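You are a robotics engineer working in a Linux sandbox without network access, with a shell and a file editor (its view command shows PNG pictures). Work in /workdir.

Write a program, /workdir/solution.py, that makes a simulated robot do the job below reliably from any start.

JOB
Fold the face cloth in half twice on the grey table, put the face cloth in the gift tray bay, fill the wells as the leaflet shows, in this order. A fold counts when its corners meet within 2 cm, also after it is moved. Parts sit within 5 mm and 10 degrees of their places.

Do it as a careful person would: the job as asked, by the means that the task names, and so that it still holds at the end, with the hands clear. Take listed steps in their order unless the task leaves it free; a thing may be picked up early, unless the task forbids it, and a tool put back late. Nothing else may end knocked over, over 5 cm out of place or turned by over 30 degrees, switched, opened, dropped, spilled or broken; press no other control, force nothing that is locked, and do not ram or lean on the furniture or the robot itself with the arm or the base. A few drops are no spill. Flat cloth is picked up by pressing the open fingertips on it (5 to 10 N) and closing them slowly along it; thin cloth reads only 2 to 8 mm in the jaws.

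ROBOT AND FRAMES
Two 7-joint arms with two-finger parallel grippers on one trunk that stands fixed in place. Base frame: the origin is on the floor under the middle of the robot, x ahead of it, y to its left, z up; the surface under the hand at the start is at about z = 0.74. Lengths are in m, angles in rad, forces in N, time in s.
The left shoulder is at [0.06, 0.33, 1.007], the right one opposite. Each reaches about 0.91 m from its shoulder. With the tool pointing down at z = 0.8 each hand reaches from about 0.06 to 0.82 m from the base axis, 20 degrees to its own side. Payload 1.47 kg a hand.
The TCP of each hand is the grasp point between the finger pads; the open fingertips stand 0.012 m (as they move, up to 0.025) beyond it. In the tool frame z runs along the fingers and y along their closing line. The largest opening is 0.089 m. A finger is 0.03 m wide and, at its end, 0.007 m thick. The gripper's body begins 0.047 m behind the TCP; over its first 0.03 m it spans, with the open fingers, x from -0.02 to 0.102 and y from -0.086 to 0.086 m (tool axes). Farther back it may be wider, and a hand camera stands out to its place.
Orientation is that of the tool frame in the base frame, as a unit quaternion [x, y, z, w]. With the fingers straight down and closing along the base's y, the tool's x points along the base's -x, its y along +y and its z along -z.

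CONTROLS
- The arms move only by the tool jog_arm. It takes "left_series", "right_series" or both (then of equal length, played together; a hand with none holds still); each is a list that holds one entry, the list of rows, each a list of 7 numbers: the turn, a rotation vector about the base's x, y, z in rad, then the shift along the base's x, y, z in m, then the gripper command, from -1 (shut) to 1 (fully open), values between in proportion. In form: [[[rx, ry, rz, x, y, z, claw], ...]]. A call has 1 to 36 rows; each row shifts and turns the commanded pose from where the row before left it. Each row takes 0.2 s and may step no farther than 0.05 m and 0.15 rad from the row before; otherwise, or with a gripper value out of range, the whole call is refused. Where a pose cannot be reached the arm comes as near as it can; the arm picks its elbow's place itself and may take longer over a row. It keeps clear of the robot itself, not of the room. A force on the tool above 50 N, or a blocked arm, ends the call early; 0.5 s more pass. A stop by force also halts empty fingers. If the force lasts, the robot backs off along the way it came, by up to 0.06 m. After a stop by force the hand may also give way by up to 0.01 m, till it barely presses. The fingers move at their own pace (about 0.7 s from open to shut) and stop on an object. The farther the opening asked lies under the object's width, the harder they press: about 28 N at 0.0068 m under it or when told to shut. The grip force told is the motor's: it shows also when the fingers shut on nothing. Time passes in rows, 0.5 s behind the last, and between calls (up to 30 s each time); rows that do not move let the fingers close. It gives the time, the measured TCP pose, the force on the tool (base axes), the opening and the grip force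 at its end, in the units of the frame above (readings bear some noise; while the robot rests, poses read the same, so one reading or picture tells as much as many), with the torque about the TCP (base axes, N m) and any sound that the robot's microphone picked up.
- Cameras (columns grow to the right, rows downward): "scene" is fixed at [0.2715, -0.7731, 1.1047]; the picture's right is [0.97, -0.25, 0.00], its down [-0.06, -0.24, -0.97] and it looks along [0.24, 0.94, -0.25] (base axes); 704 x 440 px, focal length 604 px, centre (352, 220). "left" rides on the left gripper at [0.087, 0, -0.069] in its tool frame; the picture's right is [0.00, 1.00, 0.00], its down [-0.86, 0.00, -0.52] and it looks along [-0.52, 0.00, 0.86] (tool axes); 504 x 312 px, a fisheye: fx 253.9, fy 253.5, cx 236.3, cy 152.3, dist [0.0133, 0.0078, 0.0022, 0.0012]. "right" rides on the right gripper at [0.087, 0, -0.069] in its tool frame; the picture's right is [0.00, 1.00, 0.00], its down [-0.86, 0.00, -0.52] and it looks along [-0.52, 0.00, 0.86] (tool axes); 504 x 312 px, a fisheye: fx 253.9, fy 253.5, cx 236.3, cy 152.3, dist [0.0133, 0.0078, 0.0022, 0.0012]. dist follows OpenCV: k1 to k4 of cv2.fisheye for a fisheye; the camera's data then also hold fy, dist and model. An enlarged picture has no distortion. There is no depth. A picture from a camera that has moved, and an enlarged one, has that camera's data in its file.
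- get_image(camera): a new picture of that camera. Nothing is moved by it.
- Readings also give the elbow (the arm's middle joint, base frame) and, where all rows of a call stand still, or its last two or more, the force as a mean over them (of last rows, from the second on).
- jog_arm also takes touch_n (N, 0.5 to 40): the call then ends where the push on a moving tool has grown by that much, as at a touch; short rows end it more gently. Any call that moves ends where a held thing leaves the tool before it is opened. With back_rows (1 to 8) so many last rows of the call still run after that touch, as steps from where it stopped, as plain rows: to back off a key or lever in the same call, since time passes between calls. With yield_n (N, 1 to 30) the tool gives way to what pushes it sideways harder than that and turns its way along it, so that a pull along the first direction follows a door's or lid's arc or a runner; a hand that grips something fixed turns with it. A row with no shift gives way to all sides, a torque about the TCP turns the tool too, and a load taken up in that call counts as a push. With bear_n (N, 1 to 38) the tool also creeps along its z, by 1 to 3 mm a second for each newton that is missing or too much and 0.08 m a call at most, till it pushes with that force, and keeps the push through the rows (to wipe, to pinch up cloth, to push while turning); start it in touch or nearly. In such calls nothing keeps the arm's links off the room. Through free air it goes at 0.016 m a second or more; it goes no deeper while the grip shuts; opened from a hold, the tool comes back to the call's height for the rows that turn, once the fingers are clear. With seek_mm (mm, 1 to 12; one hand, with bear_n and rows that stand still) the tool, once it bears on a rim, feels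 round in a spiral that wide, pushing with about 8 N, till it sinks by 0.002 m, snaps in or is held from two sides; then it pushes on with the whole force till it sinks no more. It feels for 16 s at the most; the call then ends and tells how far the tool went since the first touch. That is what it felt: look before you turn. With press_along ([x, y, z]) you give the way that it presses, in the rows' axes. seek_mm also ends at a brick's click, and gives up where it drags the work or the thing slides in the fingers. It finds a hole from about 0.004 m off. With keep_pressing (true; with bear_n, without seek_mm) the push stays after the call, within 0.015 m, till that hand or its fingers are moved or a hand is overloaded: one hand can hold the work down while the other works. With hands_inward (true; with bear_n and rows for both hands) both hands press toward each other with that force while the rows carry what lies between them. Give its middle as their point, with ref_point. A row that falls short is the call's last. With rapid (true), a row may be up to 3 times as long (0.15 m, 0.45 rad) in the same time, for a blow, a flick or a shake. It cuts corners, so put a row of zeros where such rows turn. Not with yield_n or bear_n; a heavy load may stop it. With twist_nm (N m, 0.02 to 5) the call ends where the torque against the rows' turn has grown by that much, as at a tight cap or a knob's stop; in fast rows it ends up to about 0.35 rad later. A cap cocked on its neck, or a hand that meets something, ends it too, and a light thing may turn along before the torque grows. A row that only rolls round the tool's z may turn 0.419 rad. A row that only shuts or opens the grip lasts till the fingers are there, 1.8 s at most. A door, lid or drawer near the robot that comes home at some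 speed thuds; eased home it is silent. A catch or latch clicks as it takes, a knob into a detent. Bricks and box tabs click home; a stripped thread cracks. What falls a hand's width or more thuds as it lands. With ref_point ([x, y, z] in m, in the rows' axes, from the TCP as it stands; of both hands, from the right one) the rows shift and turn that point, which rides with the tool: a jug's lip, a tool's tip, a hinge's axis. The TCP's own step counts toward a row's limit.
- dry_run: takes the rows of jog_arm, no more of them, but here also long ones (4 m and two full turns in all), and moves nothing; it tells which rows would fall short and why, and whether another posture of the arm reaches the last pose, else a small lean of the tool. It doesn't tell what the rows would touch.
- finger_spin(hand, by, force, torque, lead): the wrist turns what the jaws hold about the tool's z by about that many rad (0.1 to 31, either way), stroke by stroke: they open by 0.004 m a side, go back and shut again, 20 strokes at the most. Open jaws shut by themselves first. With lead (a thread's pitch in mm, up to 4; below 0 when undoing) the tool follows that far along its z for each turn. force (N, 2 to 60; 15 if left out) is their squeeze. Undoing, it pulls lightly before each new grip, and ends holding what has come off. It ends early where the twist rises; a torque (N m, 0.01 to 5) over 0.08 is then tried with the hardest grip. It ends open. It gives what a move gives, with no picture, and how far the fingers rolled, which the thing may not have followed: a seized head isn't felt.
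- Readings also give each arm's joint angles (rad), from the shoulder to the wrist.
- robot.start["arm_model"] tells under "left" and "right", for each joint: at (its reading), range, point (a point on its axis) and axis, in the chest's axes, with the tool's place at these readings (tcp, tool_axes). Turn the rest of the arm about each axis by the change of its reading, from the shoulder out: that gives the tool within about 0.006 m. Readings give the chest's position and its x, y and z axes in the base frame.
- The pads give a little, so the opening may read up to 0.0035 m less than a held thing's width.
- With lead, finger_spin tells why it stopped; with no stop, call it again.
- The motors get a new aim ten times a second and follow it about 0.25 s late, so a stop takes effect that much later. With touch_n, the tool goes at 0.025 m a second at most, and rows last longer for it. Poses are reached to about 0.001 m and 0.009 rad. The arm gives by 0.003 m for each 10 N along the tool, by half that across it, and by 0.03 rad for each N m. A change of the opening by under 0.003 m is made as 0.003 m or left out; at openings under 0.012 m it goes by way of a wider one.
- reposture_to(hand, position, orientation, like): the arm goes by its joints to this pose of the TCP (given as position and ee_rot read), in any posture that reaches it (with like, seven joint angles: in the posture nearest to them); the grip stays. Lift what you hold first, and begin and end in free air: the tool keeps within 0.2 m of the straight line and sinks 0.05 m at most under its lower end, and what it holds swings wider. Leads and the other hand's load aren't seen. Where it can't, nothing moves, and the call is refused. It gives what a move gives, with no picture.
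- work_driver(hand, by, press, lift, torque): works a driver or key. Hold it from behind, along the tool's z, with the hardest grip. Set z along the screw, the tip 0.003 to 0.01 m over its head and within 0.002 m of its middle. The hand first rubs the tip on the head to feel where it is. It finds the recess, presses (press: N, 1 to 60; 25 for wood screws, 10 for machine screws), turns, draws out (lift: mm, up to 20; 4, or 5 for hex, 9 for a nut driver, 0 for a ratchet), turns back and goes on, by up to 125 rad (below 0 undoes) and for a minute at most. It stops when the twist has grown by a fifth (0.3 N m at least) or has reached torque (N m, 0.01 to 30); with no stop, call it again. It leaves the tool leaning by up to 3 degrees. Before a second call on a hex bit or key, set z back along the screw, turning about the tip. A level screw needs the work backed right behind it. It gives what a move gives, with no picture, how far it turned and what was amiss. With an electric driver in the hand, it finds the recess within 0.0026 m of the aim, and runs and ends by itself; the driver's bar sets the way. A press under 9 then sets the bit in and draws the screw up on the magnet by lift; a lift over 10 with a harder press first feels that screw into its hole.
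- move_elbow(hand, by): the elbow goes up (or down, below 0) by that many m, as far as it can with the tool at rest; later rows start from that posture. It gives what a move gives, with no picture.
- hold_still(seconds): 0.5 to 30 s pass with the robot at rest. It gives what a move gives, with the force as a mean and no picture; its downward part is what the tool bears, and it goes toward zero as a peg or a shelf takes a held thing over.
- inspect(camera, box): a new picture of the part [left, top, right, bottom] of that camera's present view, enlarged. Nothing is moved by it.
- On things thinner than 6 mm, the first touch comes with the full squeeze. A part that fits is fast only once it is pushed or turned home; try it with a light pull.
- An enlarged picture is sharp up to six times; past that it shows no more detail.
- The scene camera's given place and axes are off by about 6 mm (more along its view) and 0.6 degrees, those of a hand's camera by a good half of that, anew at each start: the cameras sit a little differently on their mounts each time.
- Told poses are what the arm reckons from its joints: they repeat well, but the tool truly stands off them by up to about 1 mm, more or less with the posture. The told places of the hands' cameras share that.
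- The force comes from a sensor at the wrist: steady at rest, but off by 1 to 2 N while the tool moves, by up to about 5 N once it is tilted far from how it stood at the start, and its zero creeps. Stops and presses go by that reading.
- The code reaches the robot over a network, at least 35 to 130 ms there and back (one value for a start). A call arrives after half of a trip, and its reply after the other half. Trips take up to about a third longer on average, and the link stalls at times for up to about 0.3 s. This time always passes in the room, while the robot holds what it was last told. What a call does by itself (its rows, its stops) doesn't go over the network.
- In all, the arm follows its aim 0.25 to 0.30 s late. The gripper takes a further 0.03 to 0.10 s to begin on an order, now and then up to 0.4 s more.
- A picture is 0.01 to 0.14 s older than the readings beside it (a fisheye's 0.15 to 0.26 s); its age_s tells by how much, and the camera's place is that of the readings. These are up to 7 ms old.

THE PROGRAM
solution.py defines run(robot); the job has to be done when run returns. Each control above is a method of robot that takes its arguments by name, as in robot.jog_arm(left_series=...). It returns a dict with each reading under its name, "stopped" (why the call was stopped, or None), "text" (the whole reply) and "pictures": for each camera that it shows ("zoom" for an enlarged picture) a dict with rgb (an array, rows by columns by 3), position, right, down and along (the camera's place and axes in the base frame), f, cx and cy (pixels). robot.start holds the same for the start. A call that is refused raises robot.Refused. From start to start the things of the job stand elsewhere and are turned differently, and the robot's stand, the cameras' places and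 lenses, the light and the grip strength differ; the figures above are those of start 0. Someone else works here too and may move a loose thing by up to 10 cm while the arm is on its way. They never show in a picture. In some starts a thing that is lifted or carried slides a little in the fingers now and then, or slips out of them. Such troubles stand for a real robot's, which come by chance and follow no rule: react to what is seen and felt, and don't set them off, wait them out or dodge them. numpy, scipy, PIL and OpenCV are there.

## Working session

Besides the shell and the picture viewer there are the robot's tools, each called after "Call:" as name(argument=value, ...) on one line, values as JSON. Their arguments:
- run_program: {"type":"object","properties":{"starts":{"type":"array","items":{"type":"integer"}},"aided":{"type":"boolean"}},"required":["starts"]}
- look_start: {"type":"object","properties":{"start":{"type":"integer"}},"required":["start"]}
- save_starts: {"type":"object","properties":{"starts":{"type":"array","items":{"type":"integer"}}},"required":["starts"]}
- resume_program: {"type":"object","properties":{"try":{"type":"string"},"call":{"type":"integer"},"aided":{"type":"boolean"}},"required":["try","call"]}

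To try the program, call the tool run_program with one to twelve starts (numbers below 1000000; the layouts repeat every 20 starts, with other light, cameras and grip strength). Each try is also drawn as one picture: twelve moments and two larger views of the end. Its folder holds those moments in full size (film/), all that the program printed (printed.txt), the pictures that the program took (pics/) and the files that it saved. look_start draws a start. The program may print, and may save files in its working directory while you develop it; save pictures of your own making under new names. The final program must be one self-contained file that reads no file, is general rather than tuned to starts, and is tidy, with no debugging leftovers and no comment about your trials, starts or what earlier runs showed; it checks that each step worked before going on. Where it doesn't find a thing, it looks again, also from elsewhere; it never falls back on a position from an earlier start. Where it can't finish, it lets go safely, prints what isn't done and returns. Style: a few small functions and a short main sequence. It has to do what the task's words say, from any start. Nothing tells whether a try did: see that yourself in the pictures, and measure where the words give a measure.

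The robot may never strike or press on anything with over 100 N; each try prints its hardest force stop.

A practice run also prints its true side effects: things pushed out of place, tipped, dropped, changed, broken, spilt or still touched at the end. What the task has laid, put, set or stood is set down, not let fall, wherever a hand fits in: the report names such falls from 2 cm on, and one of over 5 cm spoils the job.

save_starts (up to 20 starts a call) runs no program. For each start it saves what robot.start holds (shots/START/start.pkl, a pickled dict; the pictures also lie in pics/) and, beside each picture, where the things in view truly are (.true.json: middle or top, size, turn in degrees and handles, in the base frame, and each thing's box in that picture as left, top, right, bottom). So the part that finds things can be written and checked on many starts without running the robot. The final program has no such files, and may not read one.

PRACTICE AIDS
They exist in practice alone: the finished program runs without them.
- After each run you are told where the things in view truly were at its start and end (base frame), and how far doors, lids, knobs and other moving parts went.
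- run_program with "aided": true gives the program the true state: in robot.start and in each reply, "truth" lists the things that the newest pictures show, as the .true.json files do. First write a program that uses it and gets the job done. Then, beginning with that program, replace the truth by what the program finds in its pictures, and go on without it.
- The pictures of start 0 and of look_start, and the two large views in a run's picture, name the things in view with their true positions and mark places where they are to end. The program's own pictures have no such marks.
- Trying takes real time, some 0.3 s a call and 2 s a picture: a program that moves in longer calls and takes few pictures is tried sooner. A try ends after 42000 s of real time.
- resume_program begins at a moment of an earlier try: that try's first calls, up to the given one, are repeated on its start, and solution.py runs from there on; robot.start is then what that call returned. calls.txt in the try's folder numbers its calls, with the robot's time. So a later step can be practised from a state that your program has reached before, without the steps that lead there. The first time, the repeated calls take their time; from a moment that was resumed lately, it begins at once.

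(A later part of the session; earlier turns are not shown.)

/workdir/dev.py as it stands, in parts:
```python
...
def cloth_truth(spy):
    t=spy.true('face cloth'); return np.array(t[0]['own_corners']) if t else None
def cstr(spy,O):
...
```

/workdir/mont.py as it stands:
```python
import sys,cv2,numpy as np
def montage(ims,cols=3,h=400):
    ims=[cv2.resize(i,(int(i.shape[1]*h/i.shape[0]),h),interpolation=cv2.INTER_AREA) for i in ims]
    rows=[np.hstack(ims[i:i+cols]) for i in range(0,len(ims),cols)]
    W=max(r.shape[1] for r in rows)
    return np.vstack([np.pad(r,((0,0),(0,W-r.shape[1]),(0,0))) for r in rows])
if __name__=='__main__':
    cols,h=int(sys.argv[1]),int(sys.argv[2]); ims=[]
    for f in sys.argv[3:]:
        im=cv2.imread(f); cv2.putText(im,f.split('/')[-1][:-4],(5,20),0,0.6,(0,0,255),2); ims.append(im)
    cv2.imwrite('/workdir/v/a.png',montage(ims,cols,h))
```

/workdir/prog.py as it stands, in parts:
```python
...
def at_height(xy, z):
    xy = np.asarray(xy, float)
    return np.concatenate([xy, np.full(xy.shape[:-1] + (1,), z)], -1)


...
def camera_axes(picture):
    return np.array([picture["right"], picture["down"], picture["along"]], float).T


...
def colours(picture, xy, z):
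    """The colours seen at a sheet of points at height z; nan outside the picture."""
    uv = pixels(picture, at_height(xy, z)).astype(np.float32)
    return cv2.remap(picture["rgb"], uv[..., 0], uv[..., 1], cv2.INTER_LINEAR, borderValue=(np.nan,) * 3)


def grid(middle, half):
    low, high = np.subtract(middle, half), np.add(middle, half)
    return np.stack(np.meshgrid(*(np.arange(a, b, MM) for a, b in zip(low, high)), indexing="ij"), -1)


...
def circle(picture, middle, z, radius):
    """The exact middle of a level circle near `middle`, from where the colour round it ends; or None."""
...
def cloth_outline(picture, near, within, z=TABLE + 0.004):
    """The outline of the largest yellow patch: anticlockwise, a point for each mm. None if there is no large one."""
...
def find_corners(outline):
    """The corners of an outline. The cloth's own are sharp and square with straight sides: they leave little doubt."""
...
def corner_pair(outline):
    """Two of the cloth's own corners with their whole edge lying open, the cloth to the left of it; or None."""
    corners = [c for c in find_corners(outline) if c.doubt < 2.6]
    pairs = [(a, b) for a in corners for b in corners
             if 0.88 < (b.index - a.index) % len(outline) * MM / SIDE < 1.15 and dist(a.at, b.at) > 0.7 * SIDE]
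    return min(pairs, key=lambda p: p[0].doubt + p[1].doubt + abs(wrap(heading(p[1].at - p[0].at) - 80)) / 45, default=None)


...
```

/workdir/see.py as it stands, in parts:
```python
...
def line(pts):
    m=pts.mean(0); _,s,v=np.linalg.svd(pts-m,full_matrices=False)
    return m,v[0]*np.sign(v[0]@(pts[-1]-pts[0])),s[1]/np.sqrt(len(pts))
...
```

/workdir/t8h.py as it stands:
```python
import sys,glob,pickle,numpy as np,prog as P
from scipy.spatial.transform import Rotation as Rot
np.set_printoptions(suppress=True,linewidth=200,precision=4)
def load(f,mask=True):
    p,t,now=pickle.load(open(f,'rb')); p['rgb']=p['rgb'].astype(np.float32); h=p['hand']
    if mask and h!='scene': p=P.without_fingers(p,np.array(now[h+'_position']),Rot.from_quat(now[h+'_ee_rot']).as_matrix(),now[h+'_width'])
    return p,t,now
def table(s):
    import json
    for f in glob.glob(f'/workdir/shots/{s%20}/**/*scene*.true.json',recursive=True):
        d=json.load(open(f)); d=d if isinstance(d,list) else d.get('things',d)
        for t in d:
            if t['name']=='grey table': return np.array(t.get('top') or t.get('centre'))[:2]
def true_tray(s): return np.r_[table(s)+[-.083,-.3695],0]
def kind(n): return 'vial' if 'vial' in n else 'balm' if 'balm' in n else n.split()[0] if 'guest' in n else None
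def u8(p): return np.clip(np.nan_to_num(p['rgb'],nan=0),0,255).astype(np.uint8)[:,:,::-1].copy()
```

View /workdir/v/a.png

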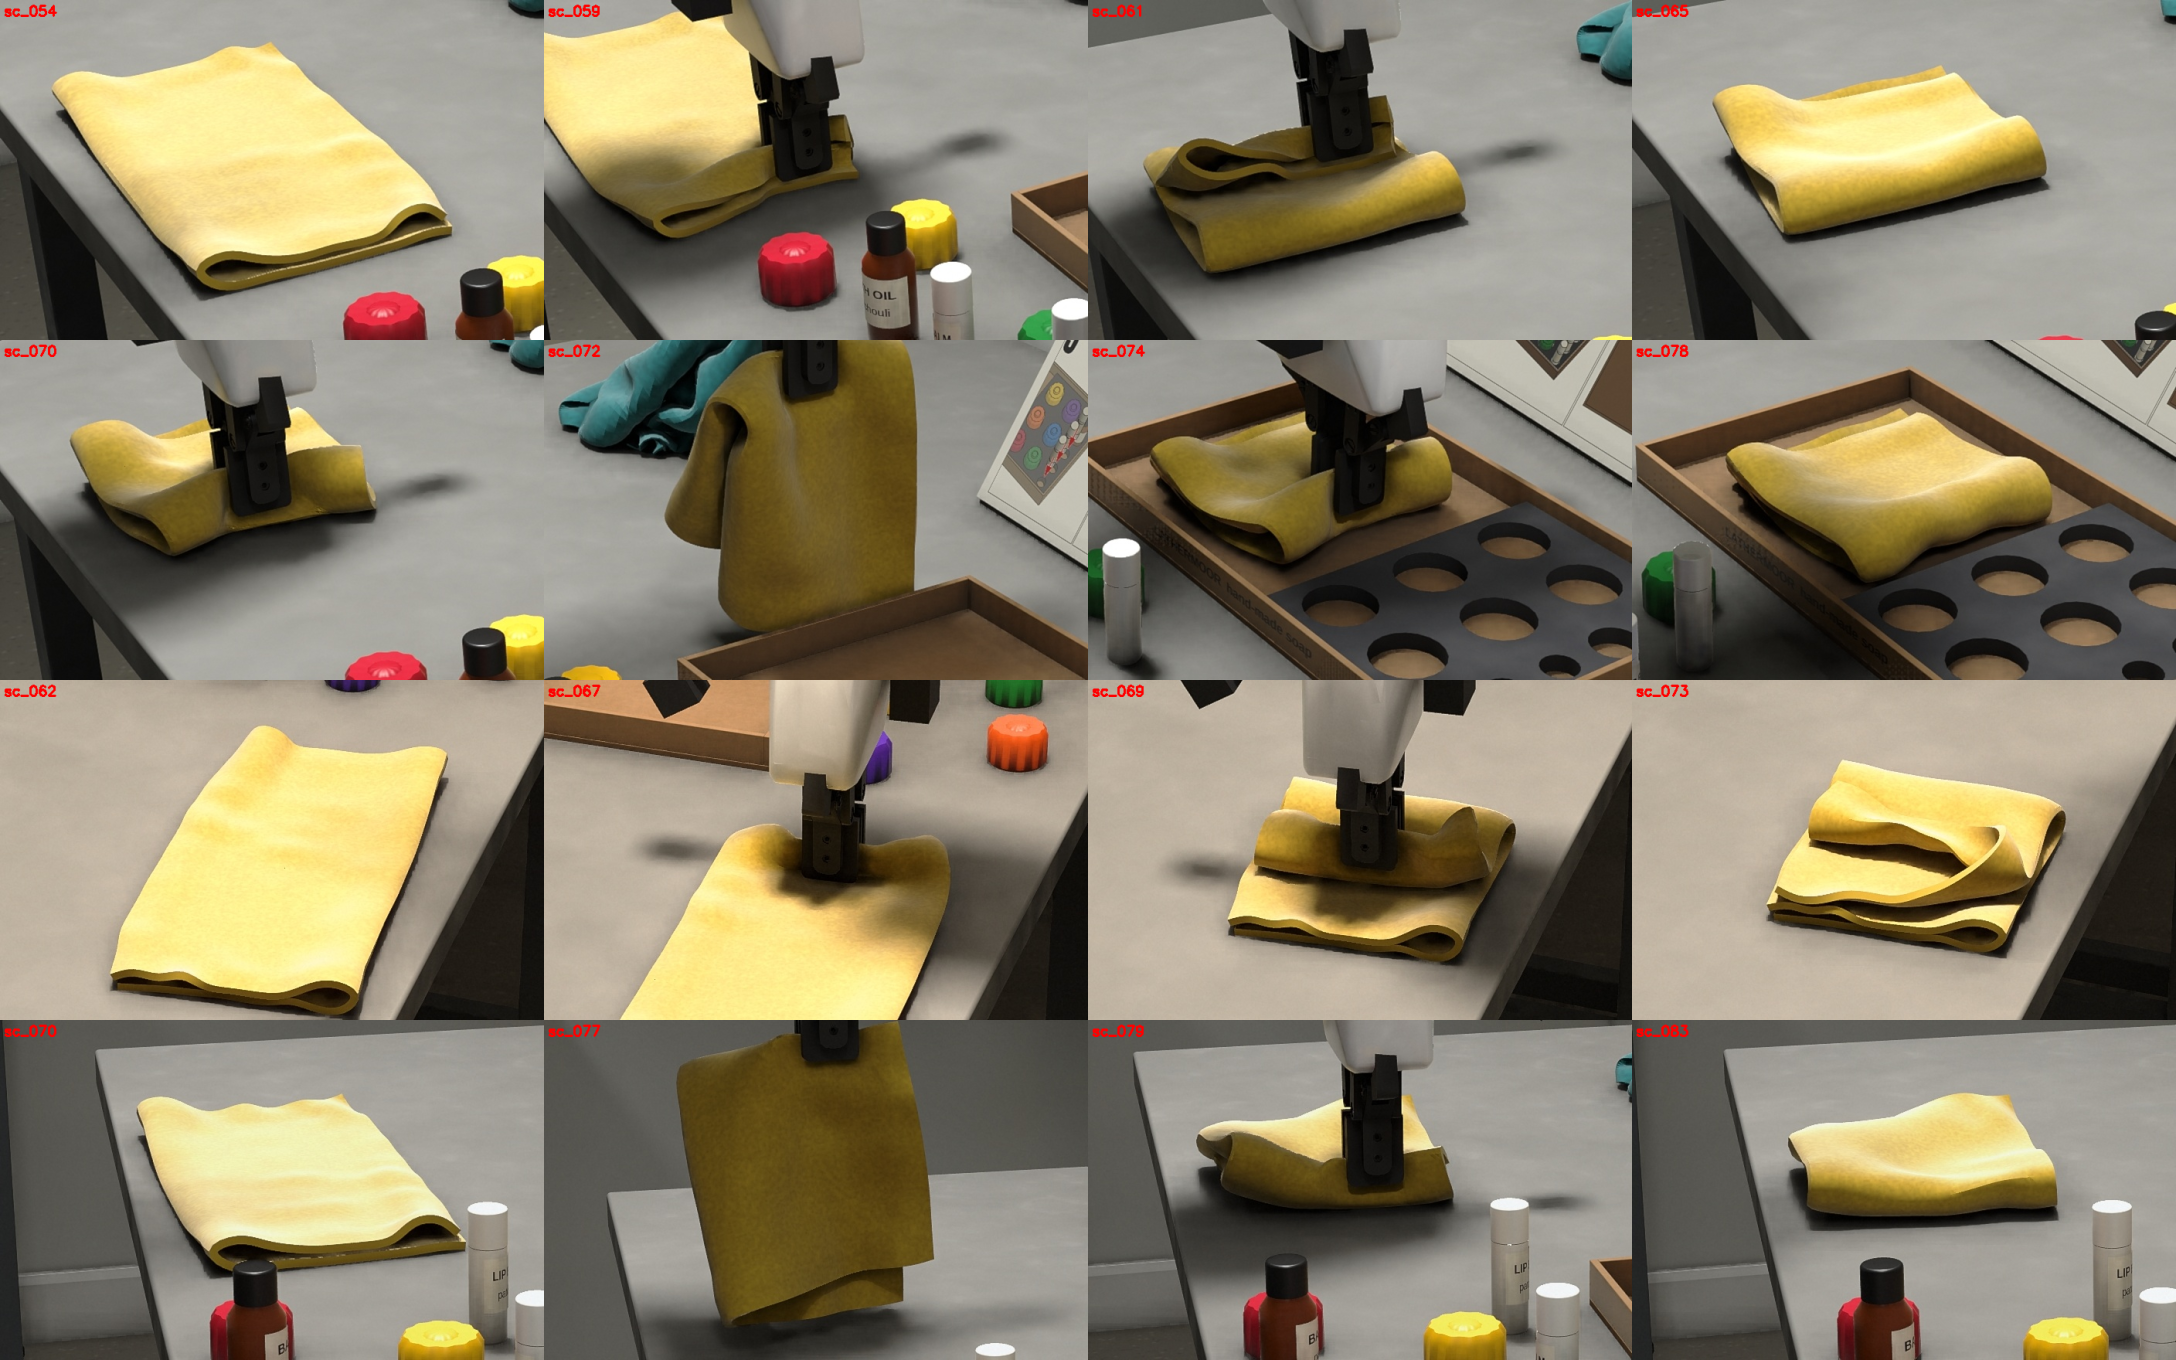

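```bash
cd /workdir && cat > t14.py <<'E'
import sys,glob,cv2
from t8h import *
ims=[]
for f in sys.argv[1:]:
    p,t,now=load(f); s=int(f.split('start')[1].split('/')[0]); O=table(s)
    o=P.cloth_outline(p,p['point'][:2],0.27); xy=P.grid(O+[-.2,.1],0.25)
    im=np.clip(np.nan_to_num(P.colours(p,xy,.744)),0,255).astype(np.uint8)[::-1,::-1,::-1].copy()
    px=lambda q:(int(499-(q[1]-xy[0,0,1])*1000),int(499-(q[0]-xy[0,0,0])*1000))
    c=[x for x in t if x['name']=='face cloth']
    for k,q in enumerate(c[0]['own_corners'] if c else []): cv2.putText(im,str(k),px(q),0,.5,(255,0,0),2); cv2.circle(im,px(q),2,(255,0,0),-1)
    if o is not None:
        for q in o[::4]: cv2.circle(im,px(q),0,(0,0,0),-1)
        for c in P.find_corners(o): cv2.circle(im,px(c.at),5,(0,0,255),1); cv2.putText(im,'%.1f'%c.doubt,px(c.at+[-.015,0]),0,.45,(0,0,255),1)
        pr=P.corner_pair(o)
        if pr: cv2.line(im,px(pr[0].at),px(pr[1].at),(0,160,0),2)
    cv2.putText(im,f[9:],(5,15),0,.5,(255,0,255),1); ims.append(im)
from mont import montage
cv2.imwrite('v/a.png',montage(ims,4,440))
E
for s in 1 12 4; do ls runs/016_start$s/pic_* | xargs -n1 basename | tr '\n' ' '; echo; done; grep -c . runs/016_start4/texts.txt
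```

```text
pic_003.pkl pic_005.pkl pic_007.pkl pic_009.pkl pic_011.pkl pic_013.pkl pic_015.pkl pic_018.pkl pic_020.pkl pic_024.pkl pic_032.pkl pic_040.pkl pic_048.pkl 
pic_003.pkl pic_005.pkl pic_007.pkl pic_009.pkl pic_011.pkl pic_013.pkl pic_015.pkl pic_018.pkl pic_020.pkl pic_023.pkl pic_032.pkl pic_040.pkl pic_048.pkl pic_056.pkl 
pic_003.pkl pic_005.pkl pic_007.pkl pic_009.pkl pic_011.pkl pic_013.pkl pic_015.pkl pic_018.pkl pic_020.pkl pic_023.pkl pic_025.pkl pic_027.pkl pic_029.pkl pic_031.pkl pic_033.pkl pic_035.pkl pic_037.pkl pic_039.pkl pic_041.pkl pic_043.pkl pic_045.pkl pic_047.pkl pic_049.pkl pic_051.pkl pic_053.pkl pic_055.pkl pic_057.pkl pic_059.pkl pic_061.pkl pic_063.pkl pic_065.pkl pic_067.pkl pic_069.pkl pic_071.pkl pic_073.pkl pic_075.pkl pic_077.pkl pic_079.pkl pic_081.pkl pic_083.pkl pic_085.pkl pic_088.pkl pic_096.pkl pic_104.pkl pic_112.pkl 
118
```

```bash
cd /workdir && python3 t14.py runs/016_start1/pic_0{24,32,40,48}.pkl runs/016_start12/pic_0{32,40,48,56}.pkl runs/016_start4/pic_{088,096,104,112}.pkl 2>&1 | tail -3
```

```text
(no output)
```

View /workdir/v/a.png

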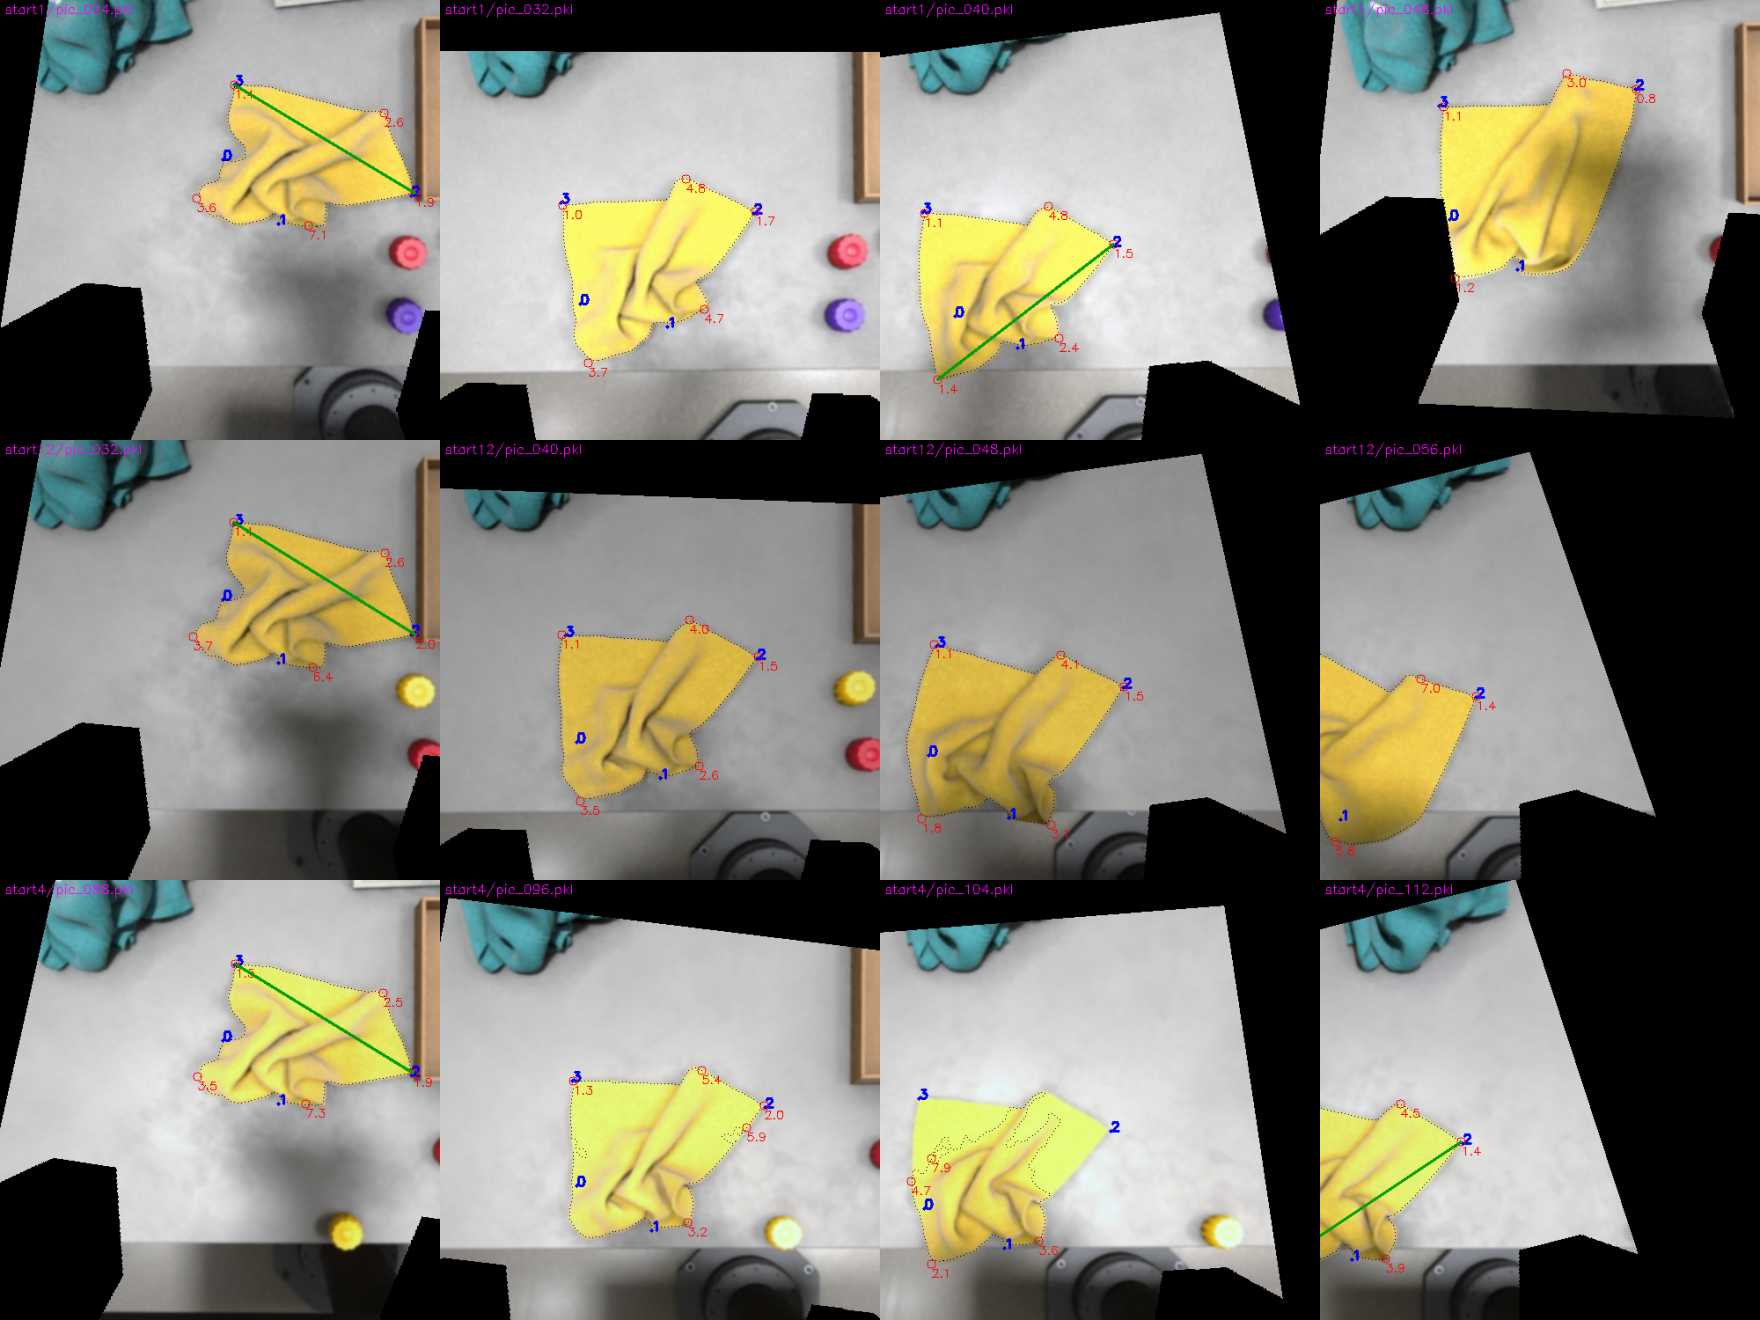

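```bash
cd /workdir
cat > t15.py <<'E'
import pickle,glob,numpy as np,cv2,prog as P
from t8h import *
def cast(rgb):
    rgb=rgb[::4,::4].reshape(-1,3).astype(np.float32); rgb=rgb[(rgb.min(1)>40)&(rgb.max(1)<240)]
    c=rgb/rgb.mean(1,keepdims=True); m=np.median(c,0)
    for _ in range(3): m=np.median(c[np.linalg.norm(c-m,axis=1)<0.12],0)
    return m
for s in range(20):
    st=pickle.load(open(f'shots/{s}/start.pkl','rb')); O=table(s); out=[]
    for h in('left','right'):
        p=st['pictures'][h]; m=cast(p['rgb'])
        ax=P.camera_axes(p); pts=P.at_height(P.grid(O+[-.28,.2 if h=='left' else -.2],(.07,.15))[::7,::7].reshape(-1,2),.74); r=(pts-p['position'])@ax
        uv=(p['f']*np.arccos(r[:,2]/np.linalg.norm(r,axis=1))[:,None]*r[:,:2]/np.linalg.norm(r[:,:2],axis=1)[:,None]+[p['cx'],p['cy']]).astype(int)
        uv=uv[(uv>=0).all(1)&(uv<[504,312]).all(1)]; c=p['rgb'][uv[:,1],uv[:,0]].astype(float); c=c[c.min(1)>70]
        out+=[m.round(2),(np.median(c/c.mean(1,keepdims=True),0)-m).round(2) if len(c)>20 else None]
    print(s,*out)
E
python3 t15.py
```

```text
0 [1.06 1.01 0.93] [-0. -0.  0.] [1.02 1.01 0.97] [ 0. -0.  0.]
1 [1.02 1.01 0.98] [-0.01 -0.    0.01] [1.01 1.   0.99] [-0.01 -0.    0.01]
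2 [1.03 1.01 0.96] [-0. -0.  0.] [1.04 1.02 0.94] [-0. -0.  0.]
3 [1.06 1.   0.94] [-0.01 -0.    0.01] [1.04 1.01 0.96] [-0.   -0.    0.01]
4 [1.1  1.01 0.89] [-0.06  0.03  0.03] [1.11 1.   0.89] [-0.  0.  0.]
5 [1.   1.01 0.99] [-0. -0.  0.] [1.06 1.   0.95] [-0.   -0.    0.01]
6 [1.08 1.03 0.9 ] [-0. -0.  0.] [1.16 1.01 0.83] [-0.   -0.    0.01]
7 [1.04 1.01 0.95] [-0.  0.  0.] [1.02 1.02 0.96] [-0. -0.  0.]
8 [1.04 1.02 0.94] [-0.01 -0.    0.01] [1.03 1.02 0.95] [-0. -0.  0.]
9 [1.04 1.01 0.94] [ 0.  0. -0.] [1.02 1.01 0.97] [-0. -0.  0.]
10 [1.04 1.01 0.95] [ 0. -0. -0.] [1.03 1.   0.96] [-0. -0.  0.]
11 [1.09 1.01 0.9 ] [-0.01 -0.    0.01] [1.04 1.02 0.93] [-0.  0.  0.]
12 [1.05 1.03 0.92] [-0.  0.  0.] [1.05 1.02 0.92] [-0. -0.  0.]
13 [1.02 1.02 0.96] [-0.   -0.    0.01] [0.98 1.03 0.99] [-0.   -0.    0.01]
14 [1.11 1.01 0.89] [-0.06  0.01  0.04] [1.11 1.01 0.88] [-0.01 -0.    0.01]
15 [1.04 1.01 0.94] [-0. -0.  0.] [1.04 1.01 0.95] [-0. -0.  0.]
16 [1.04 1.01 0.95] [ 0. -0. -0.] [1.01 1.01 0.98] [-0. -0.  0.]
17 [0.97 1.01 1.02] [-0. -0.  0.] [1.03 1.01 0.96] [ 0. -0. -0.]
18 [1.03 1.01 0.97] [-0. -0.  0.] [1.05 1.   0.95] [-0. -0.  0.]
19 [1.11 1.03 0.87] [-0. -0.  0.] [1.05 1.03 0.92] [-0. -0.  0.]
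```

```bash
cd /workdir && ls && cat build.sh && wc -l src/*.py && cat src/a_head.py src/b_arms.py
```

```text
__pycache__
build.sh
calib013.pkl
dev.py
lib.py
mont.py
pics
pp.py
prog.py
runs
see.py
shots
snaps.py
solution.py
src
start0
t1.py
t10.py
t11.py
t12.py
t13.py
t14.py
t15.py
t2.py
t3.py
t4.py
t5.py
t6.py
t7.py
t8.py
t8h.py
t9.py
tops.py
tsee.py
v
views.py
viz.py
cd /workdir; cat src/*.py > prog.py; python3 -c "import prog"
  124 src/a_head.py
   89 src/b_arms.py
  106 src/c_see.py
  138 src/d_scene.py
  189 src/e_parts.py
  297 src/f_cloth.py
    4 src/z_main.py
  947 total
"""Folds the face cloth twice, lays it in the gift tray's bay and fills the wells.

Lengths are in m and angles in degrees, in the base frame. Everything is found with the hand cameras.
"""
from collections import namedtuple

import cv2
import numpy as np
from scipy.ndimage import gaussian_filter1d, maximum_filter1d
from scipy.optimize import least_squares
from scipy.spatial.transform import Rotation

MM = 0.001
TABLE = 0.74
UP = np.array([0.0, 0.0, 1.0])
OPEN = 0.0888
SHOULDER = {"left": np.array([0.06, 0.33, 1.007]), "right": np.array([0.06, -0.33, 1.007])}

# width and height of a part, radius of the circle that its top shows, and how far down the fingers take it
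Shape = namedtuple("Shape", "width height top grip")
SOAP = Shape(0.038, 0.025, 0.0178, 0.0105)
VIAL = Shape(0.025, 0.068, 0.0085, 0.044)
BALM = Shape(0.018, 0.064, 0.009, 0.040)
SOAP_HUES = {"red": -5, "orange": 16, "yellow": 50, "green": 130, "blue": 221, "purple": 257}

# The tray's frame lies amid the six large wells, with y toward the bay. The wells are in the leaflet's order.
Well = namedtuple("Well", "kind shape at")
WELLS = [
    Well("red", SOAP, (-0.060, 0.0275)), Well("orange", SOAP, (0.0, 0.0275)), Well("yellow", SOAP, (0.060, 0.0275)),
    Well("green", SOAP, (-0.060, -0.0275)), Well("blue", SOAP, (0.0, -0.0275)), Well("purple", SOAP, (0.060, -0.0275)),
    Well("vial", VIAL, (0.074, -0.0767)), Well("vial", VIAL, (0.034, -0.0767)),
    Well("balm", BALM, (-0.004, -0.0767)), Well("balm", BALM, (-0.040, -0.0767)), Well("balm", BALM, (-0.076, -0.0767)),
]
SHAPES = {well.kind: well.shape for well in WELLS}
TRAY_MIDDLE, TRAY_HALF = (0.0, 0.0715), (0.1, 0.175)
BAY_MIDDLE, BAY_HALF = (0.0, 0.149), (0.096, 0.093)
FLOOR, FOAM, WALL = TABLE + 0.004, TABLE + 0.016, TABLE + 0.024


class Trouble(Exception):
    """A step cannot be done."""


# ---------------------------------------------------------------- geometry

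def unit(v):
    return v / np.linalg.norm(v)


def dist(a, b):
    return np.linalg.norm(np.subtract(a, b), axis=-1)


def heading(v):
    return np.degrees(np.arctan2(v[1], v[0]))


def toward(angle):
    return np.stack([np.cos(np.radians(angle)), np.sin(np.radians(angle))], -1)


def wrap(angle):
    return (angle + 180) % 360 - 180


def cross(a, b):
    return a[..., 0] * b[..., 1] - a[..., 1] * b[..., 0]


def at_height(xy, z):
    xy = np.asarray(xy, float)
    return np.concatenate([xy, np.full(xy.shape[:-1] + (1,), z)], -1)


def on_tray(tray, local):
    """Base-frame place of points given in the frame of a tray (x, y, angle)."""
    local = np.asarray(local, float)
    return tray[:2] + local[..., :1] * toward(tray[2]) + local[..., 1:] * toward(tray[2] + 90)


def off_tray(tray, xy):
    """How far points lie outside the tray; below 0 inside it."""
    d = xy - on_tray(tray, TRAY_MIDDLE)
    return np.maximum(abs(d @ toward(tray[2])) - TRAY_HALF[0], abs(d @ toward(tray[2] + 90)) - TRAY_HALF[1])


def tool(facing, lean=0.0):
    """Fingers down, the camera on the side that `facing` points to, the fingers leaning that way by `lean`."""
    return Rotation.from_euler("ZY", [facing, -lean], degrees=True).as_matrix() @ np.diag([1.0, -1.0, -1.0])


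def facing_and_lean(turn):
    return np.array([wrap(heading(-turn[:2, 1]) - 90), np.degrees(np.arcsin(turn[2, 0]))])


def tip_length(opening):
    """How far the fingertips stand beyond the TCP: they swing on links as the jaws move."""
    return np.sqrt(0.055 ** 2 - (opening / 2 - 0.0089) ** 2) - 0.030


def tips_at(xy, z, turn, opening=0.01):
    """The TCP that puts the middle of the fingertips over xy and their lowest edge at height z."""
    return at_height(xy, z + 0.015 * abs(turn[2, 0])) - turn[:, 2] * tip_length(opening)


def in_reach(hand, tcp, turn):
    wrist = tcp - 0.247 * turn[:, 2] - SHOULDER[hand]
    along = wrist @ turn[:, 2]
    return np.hypot(along, np.linalg.norm(wrist - along * turn[:, 2]) - 0.076) < 0.617


def least_lean(hand, xy, z, facing):
    """The least lean with which the fingertips reach a place, or 90."""
    for lean in range(75):
        turn = tool(facing, lean)
        if in_reach(hand, tips_at(xy, z, turn), turn):
            return lean
    return 90


def outward(hand, xy):
    return heading(xy - SHOULDER[hand][:2])


# ---------------------------------------------------------------- arms and cameras

# A point of a hand's way; what is None stays as it is.
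Via = namedtuple("Via", "tcp turn opening", defaults=(None, None, None))
REST = {"left": Via((0.36, 0.46, 1.05), tool(10, 10)), "right": Via((0.33, -0.40, 1.05), tool(-10, 10))}
MIDDLE_FACING = {"left": -60, "right": 50}


class Arms:
    def __init__(self, robot):
        self.robot, self.now = robot, robot.start
        self.asked = {hand: min(self.width(hand), OPEN) for hand in SHOULDER}
        self.mount = {hand: np.zeros(6) for hand in SHOULDER}
        self.lens = {}
        for hand in SHOULDER:
            picture, (tcp, turn) = robot.start["pictures"][hand], self.pose(hand)
            self.lens[hand] = dict(picture, position=(np.array(picture["position"]) - tcp) @ turn,
                                   axes=turn.T @ camera_axes(picture))

    def pose(self, hand):
        return np.array(self.now[hand + "_position"]), Rotation.from_quat(self.now[hand + "_ee_rot"]).as_matrix()

    def width(self, hand):
        return self.now[hand + "_width"]

    def move(self, ways, step=0.045, swing=0.14, **options):
        """Takes each hand along its list of Vias, together. Tells whether the call was stopped."""
        state = {hand: Via(*self.pose(hand), self.asked[hand]) for hand in ways}
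        rows = {hand: [] for hand in ways}
        for vias in zip(*ways.values()):
            legs = {}
            for hand, via in zip(ways, vias):
                old = state[hand]
                new = state[hand] = Via(*(o if n is None else n for o, n in zip(old, via)))
                legs[hand] = np.r_[Rotation.from_matrix(new.turn @ old.turn.T).as_rotvec(), np.subtract(new.tcp, old.tcp)]
            count = 1 + int(max(max(dist(leg[:3], 0) / swing, dist(leg[3:], 0) / step) for leg in legs.values()))
            for hand, leg in legs.items():
                rows[hand] += [[*leg / count, state[hand].opening / OPEN * 2 - 1]] * count
        for first in range(0, len(rows[hand]), 36):
            series = {hand + "_series": [np.array(rows[hand][first:first + 36]).tolist()] for hand in ways}
            self.now = self.robot.jog_arm(**series, **options)
            if self.now["stopped"]:
                break
        self.asked.update({hand: state[hand].opening for hand in ways})
        return bool(self.now["stopped"])

    def travel(self, **ways):
        """A brisk move of empty hands through free air. The wrist turns the way that keeps it off its stop."""
        legs = {hand: [self.halfway(hand, via), via, Via()] for hand, via in ways.items()}
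        if self.move(legs, step=0.08, swing=0.3, rapid=True):
            raise Trouble("a hand was stopped on its way: " + self.now["stopped"])

    def reposture(self, hand, via):
        """Goes to a Via high up, in the posture from which the arm stretches out without meeting a joint's end."""
        side = -1 if hand == "left" else 1
        like = [side * 1.0, 0.5, -side * 1.0, 2.0, 0.0, 1.0, self.now[hand + "_joint angles"][6]]
        self.now = self.robot.reposture_to(hand=hand, position=list(via.tcp), like=like,
                                           orientation=list(Rotation.from_matrix(via.turn).as_quat()))

    def halfway(self, hand, via):
        tcp, turn = self.pose(hand)
        goal = Via(*(o if n is None else n for o, n in zip((tcp, turn, None), via)))
        facings, leans = np.transpose([facing_and_lean(turn), facing_and_lean(goal.turn)])
        facings = wrap(facings - MIDDLE_FACING[hand]) + MIDDLE_FACING[hand]
        return Via((tcp + goal.tcp) / 2, tool(facings.mean(), leans.mean()), via.opening)

    def view(self, hand, point, facing, distance, lean=22, slant=0):
        """The Via from which the camera sees a point, `slant` degrees off straight down toward `facing`."""
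        turn = tool(facing, lean)
        camera = point - distance * tool(facing, slant)[:, 2]
        return Via(camera - turn @ self.lens[hand]["position"], turn)

    def picture(self, hand, point, radius):
        """An undistorted picture of what lies within about `radius` of a point."""
        (tcp, turn), lens = self.pose(hand), self.lens[hand]
        ray = ((point - tcp) @ turn - lens["position"]) @ lens["axes"]
        middle = np.array([lens["cx"], lens["cy"]]) + lens["f"] * np.arccos(unit(ray)[2]) * unit(ray[:2])
        half = lens["f"] * np.arctan(radius / dist(ray, 0))
        box = np.clip(np.r_[middle - half, middle + half], 0, lens["rgb"].shape[1::-1] * 2)
        picture = self.robot.inspect(camera=hand, box=[int(v) for v in box])["pictures"]["zoom"]
        picture = dict(picture, hand=hand, axes=camera_axes(picture), rgb=without_cast(picture["rgb"]),
                       body=turn @ lens["axes"])
        return without_fingers(remounted(picture, self.mount[hand]), tcp, turn, self.width(hand))

    def look(self, hand, point, facing, distance, radius, lean=22, slant=0):
        self.travel(**{hand: self.view(hand, point, facing, distance, lean, slant)})
        return self.picture(hand, point, radius)
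```

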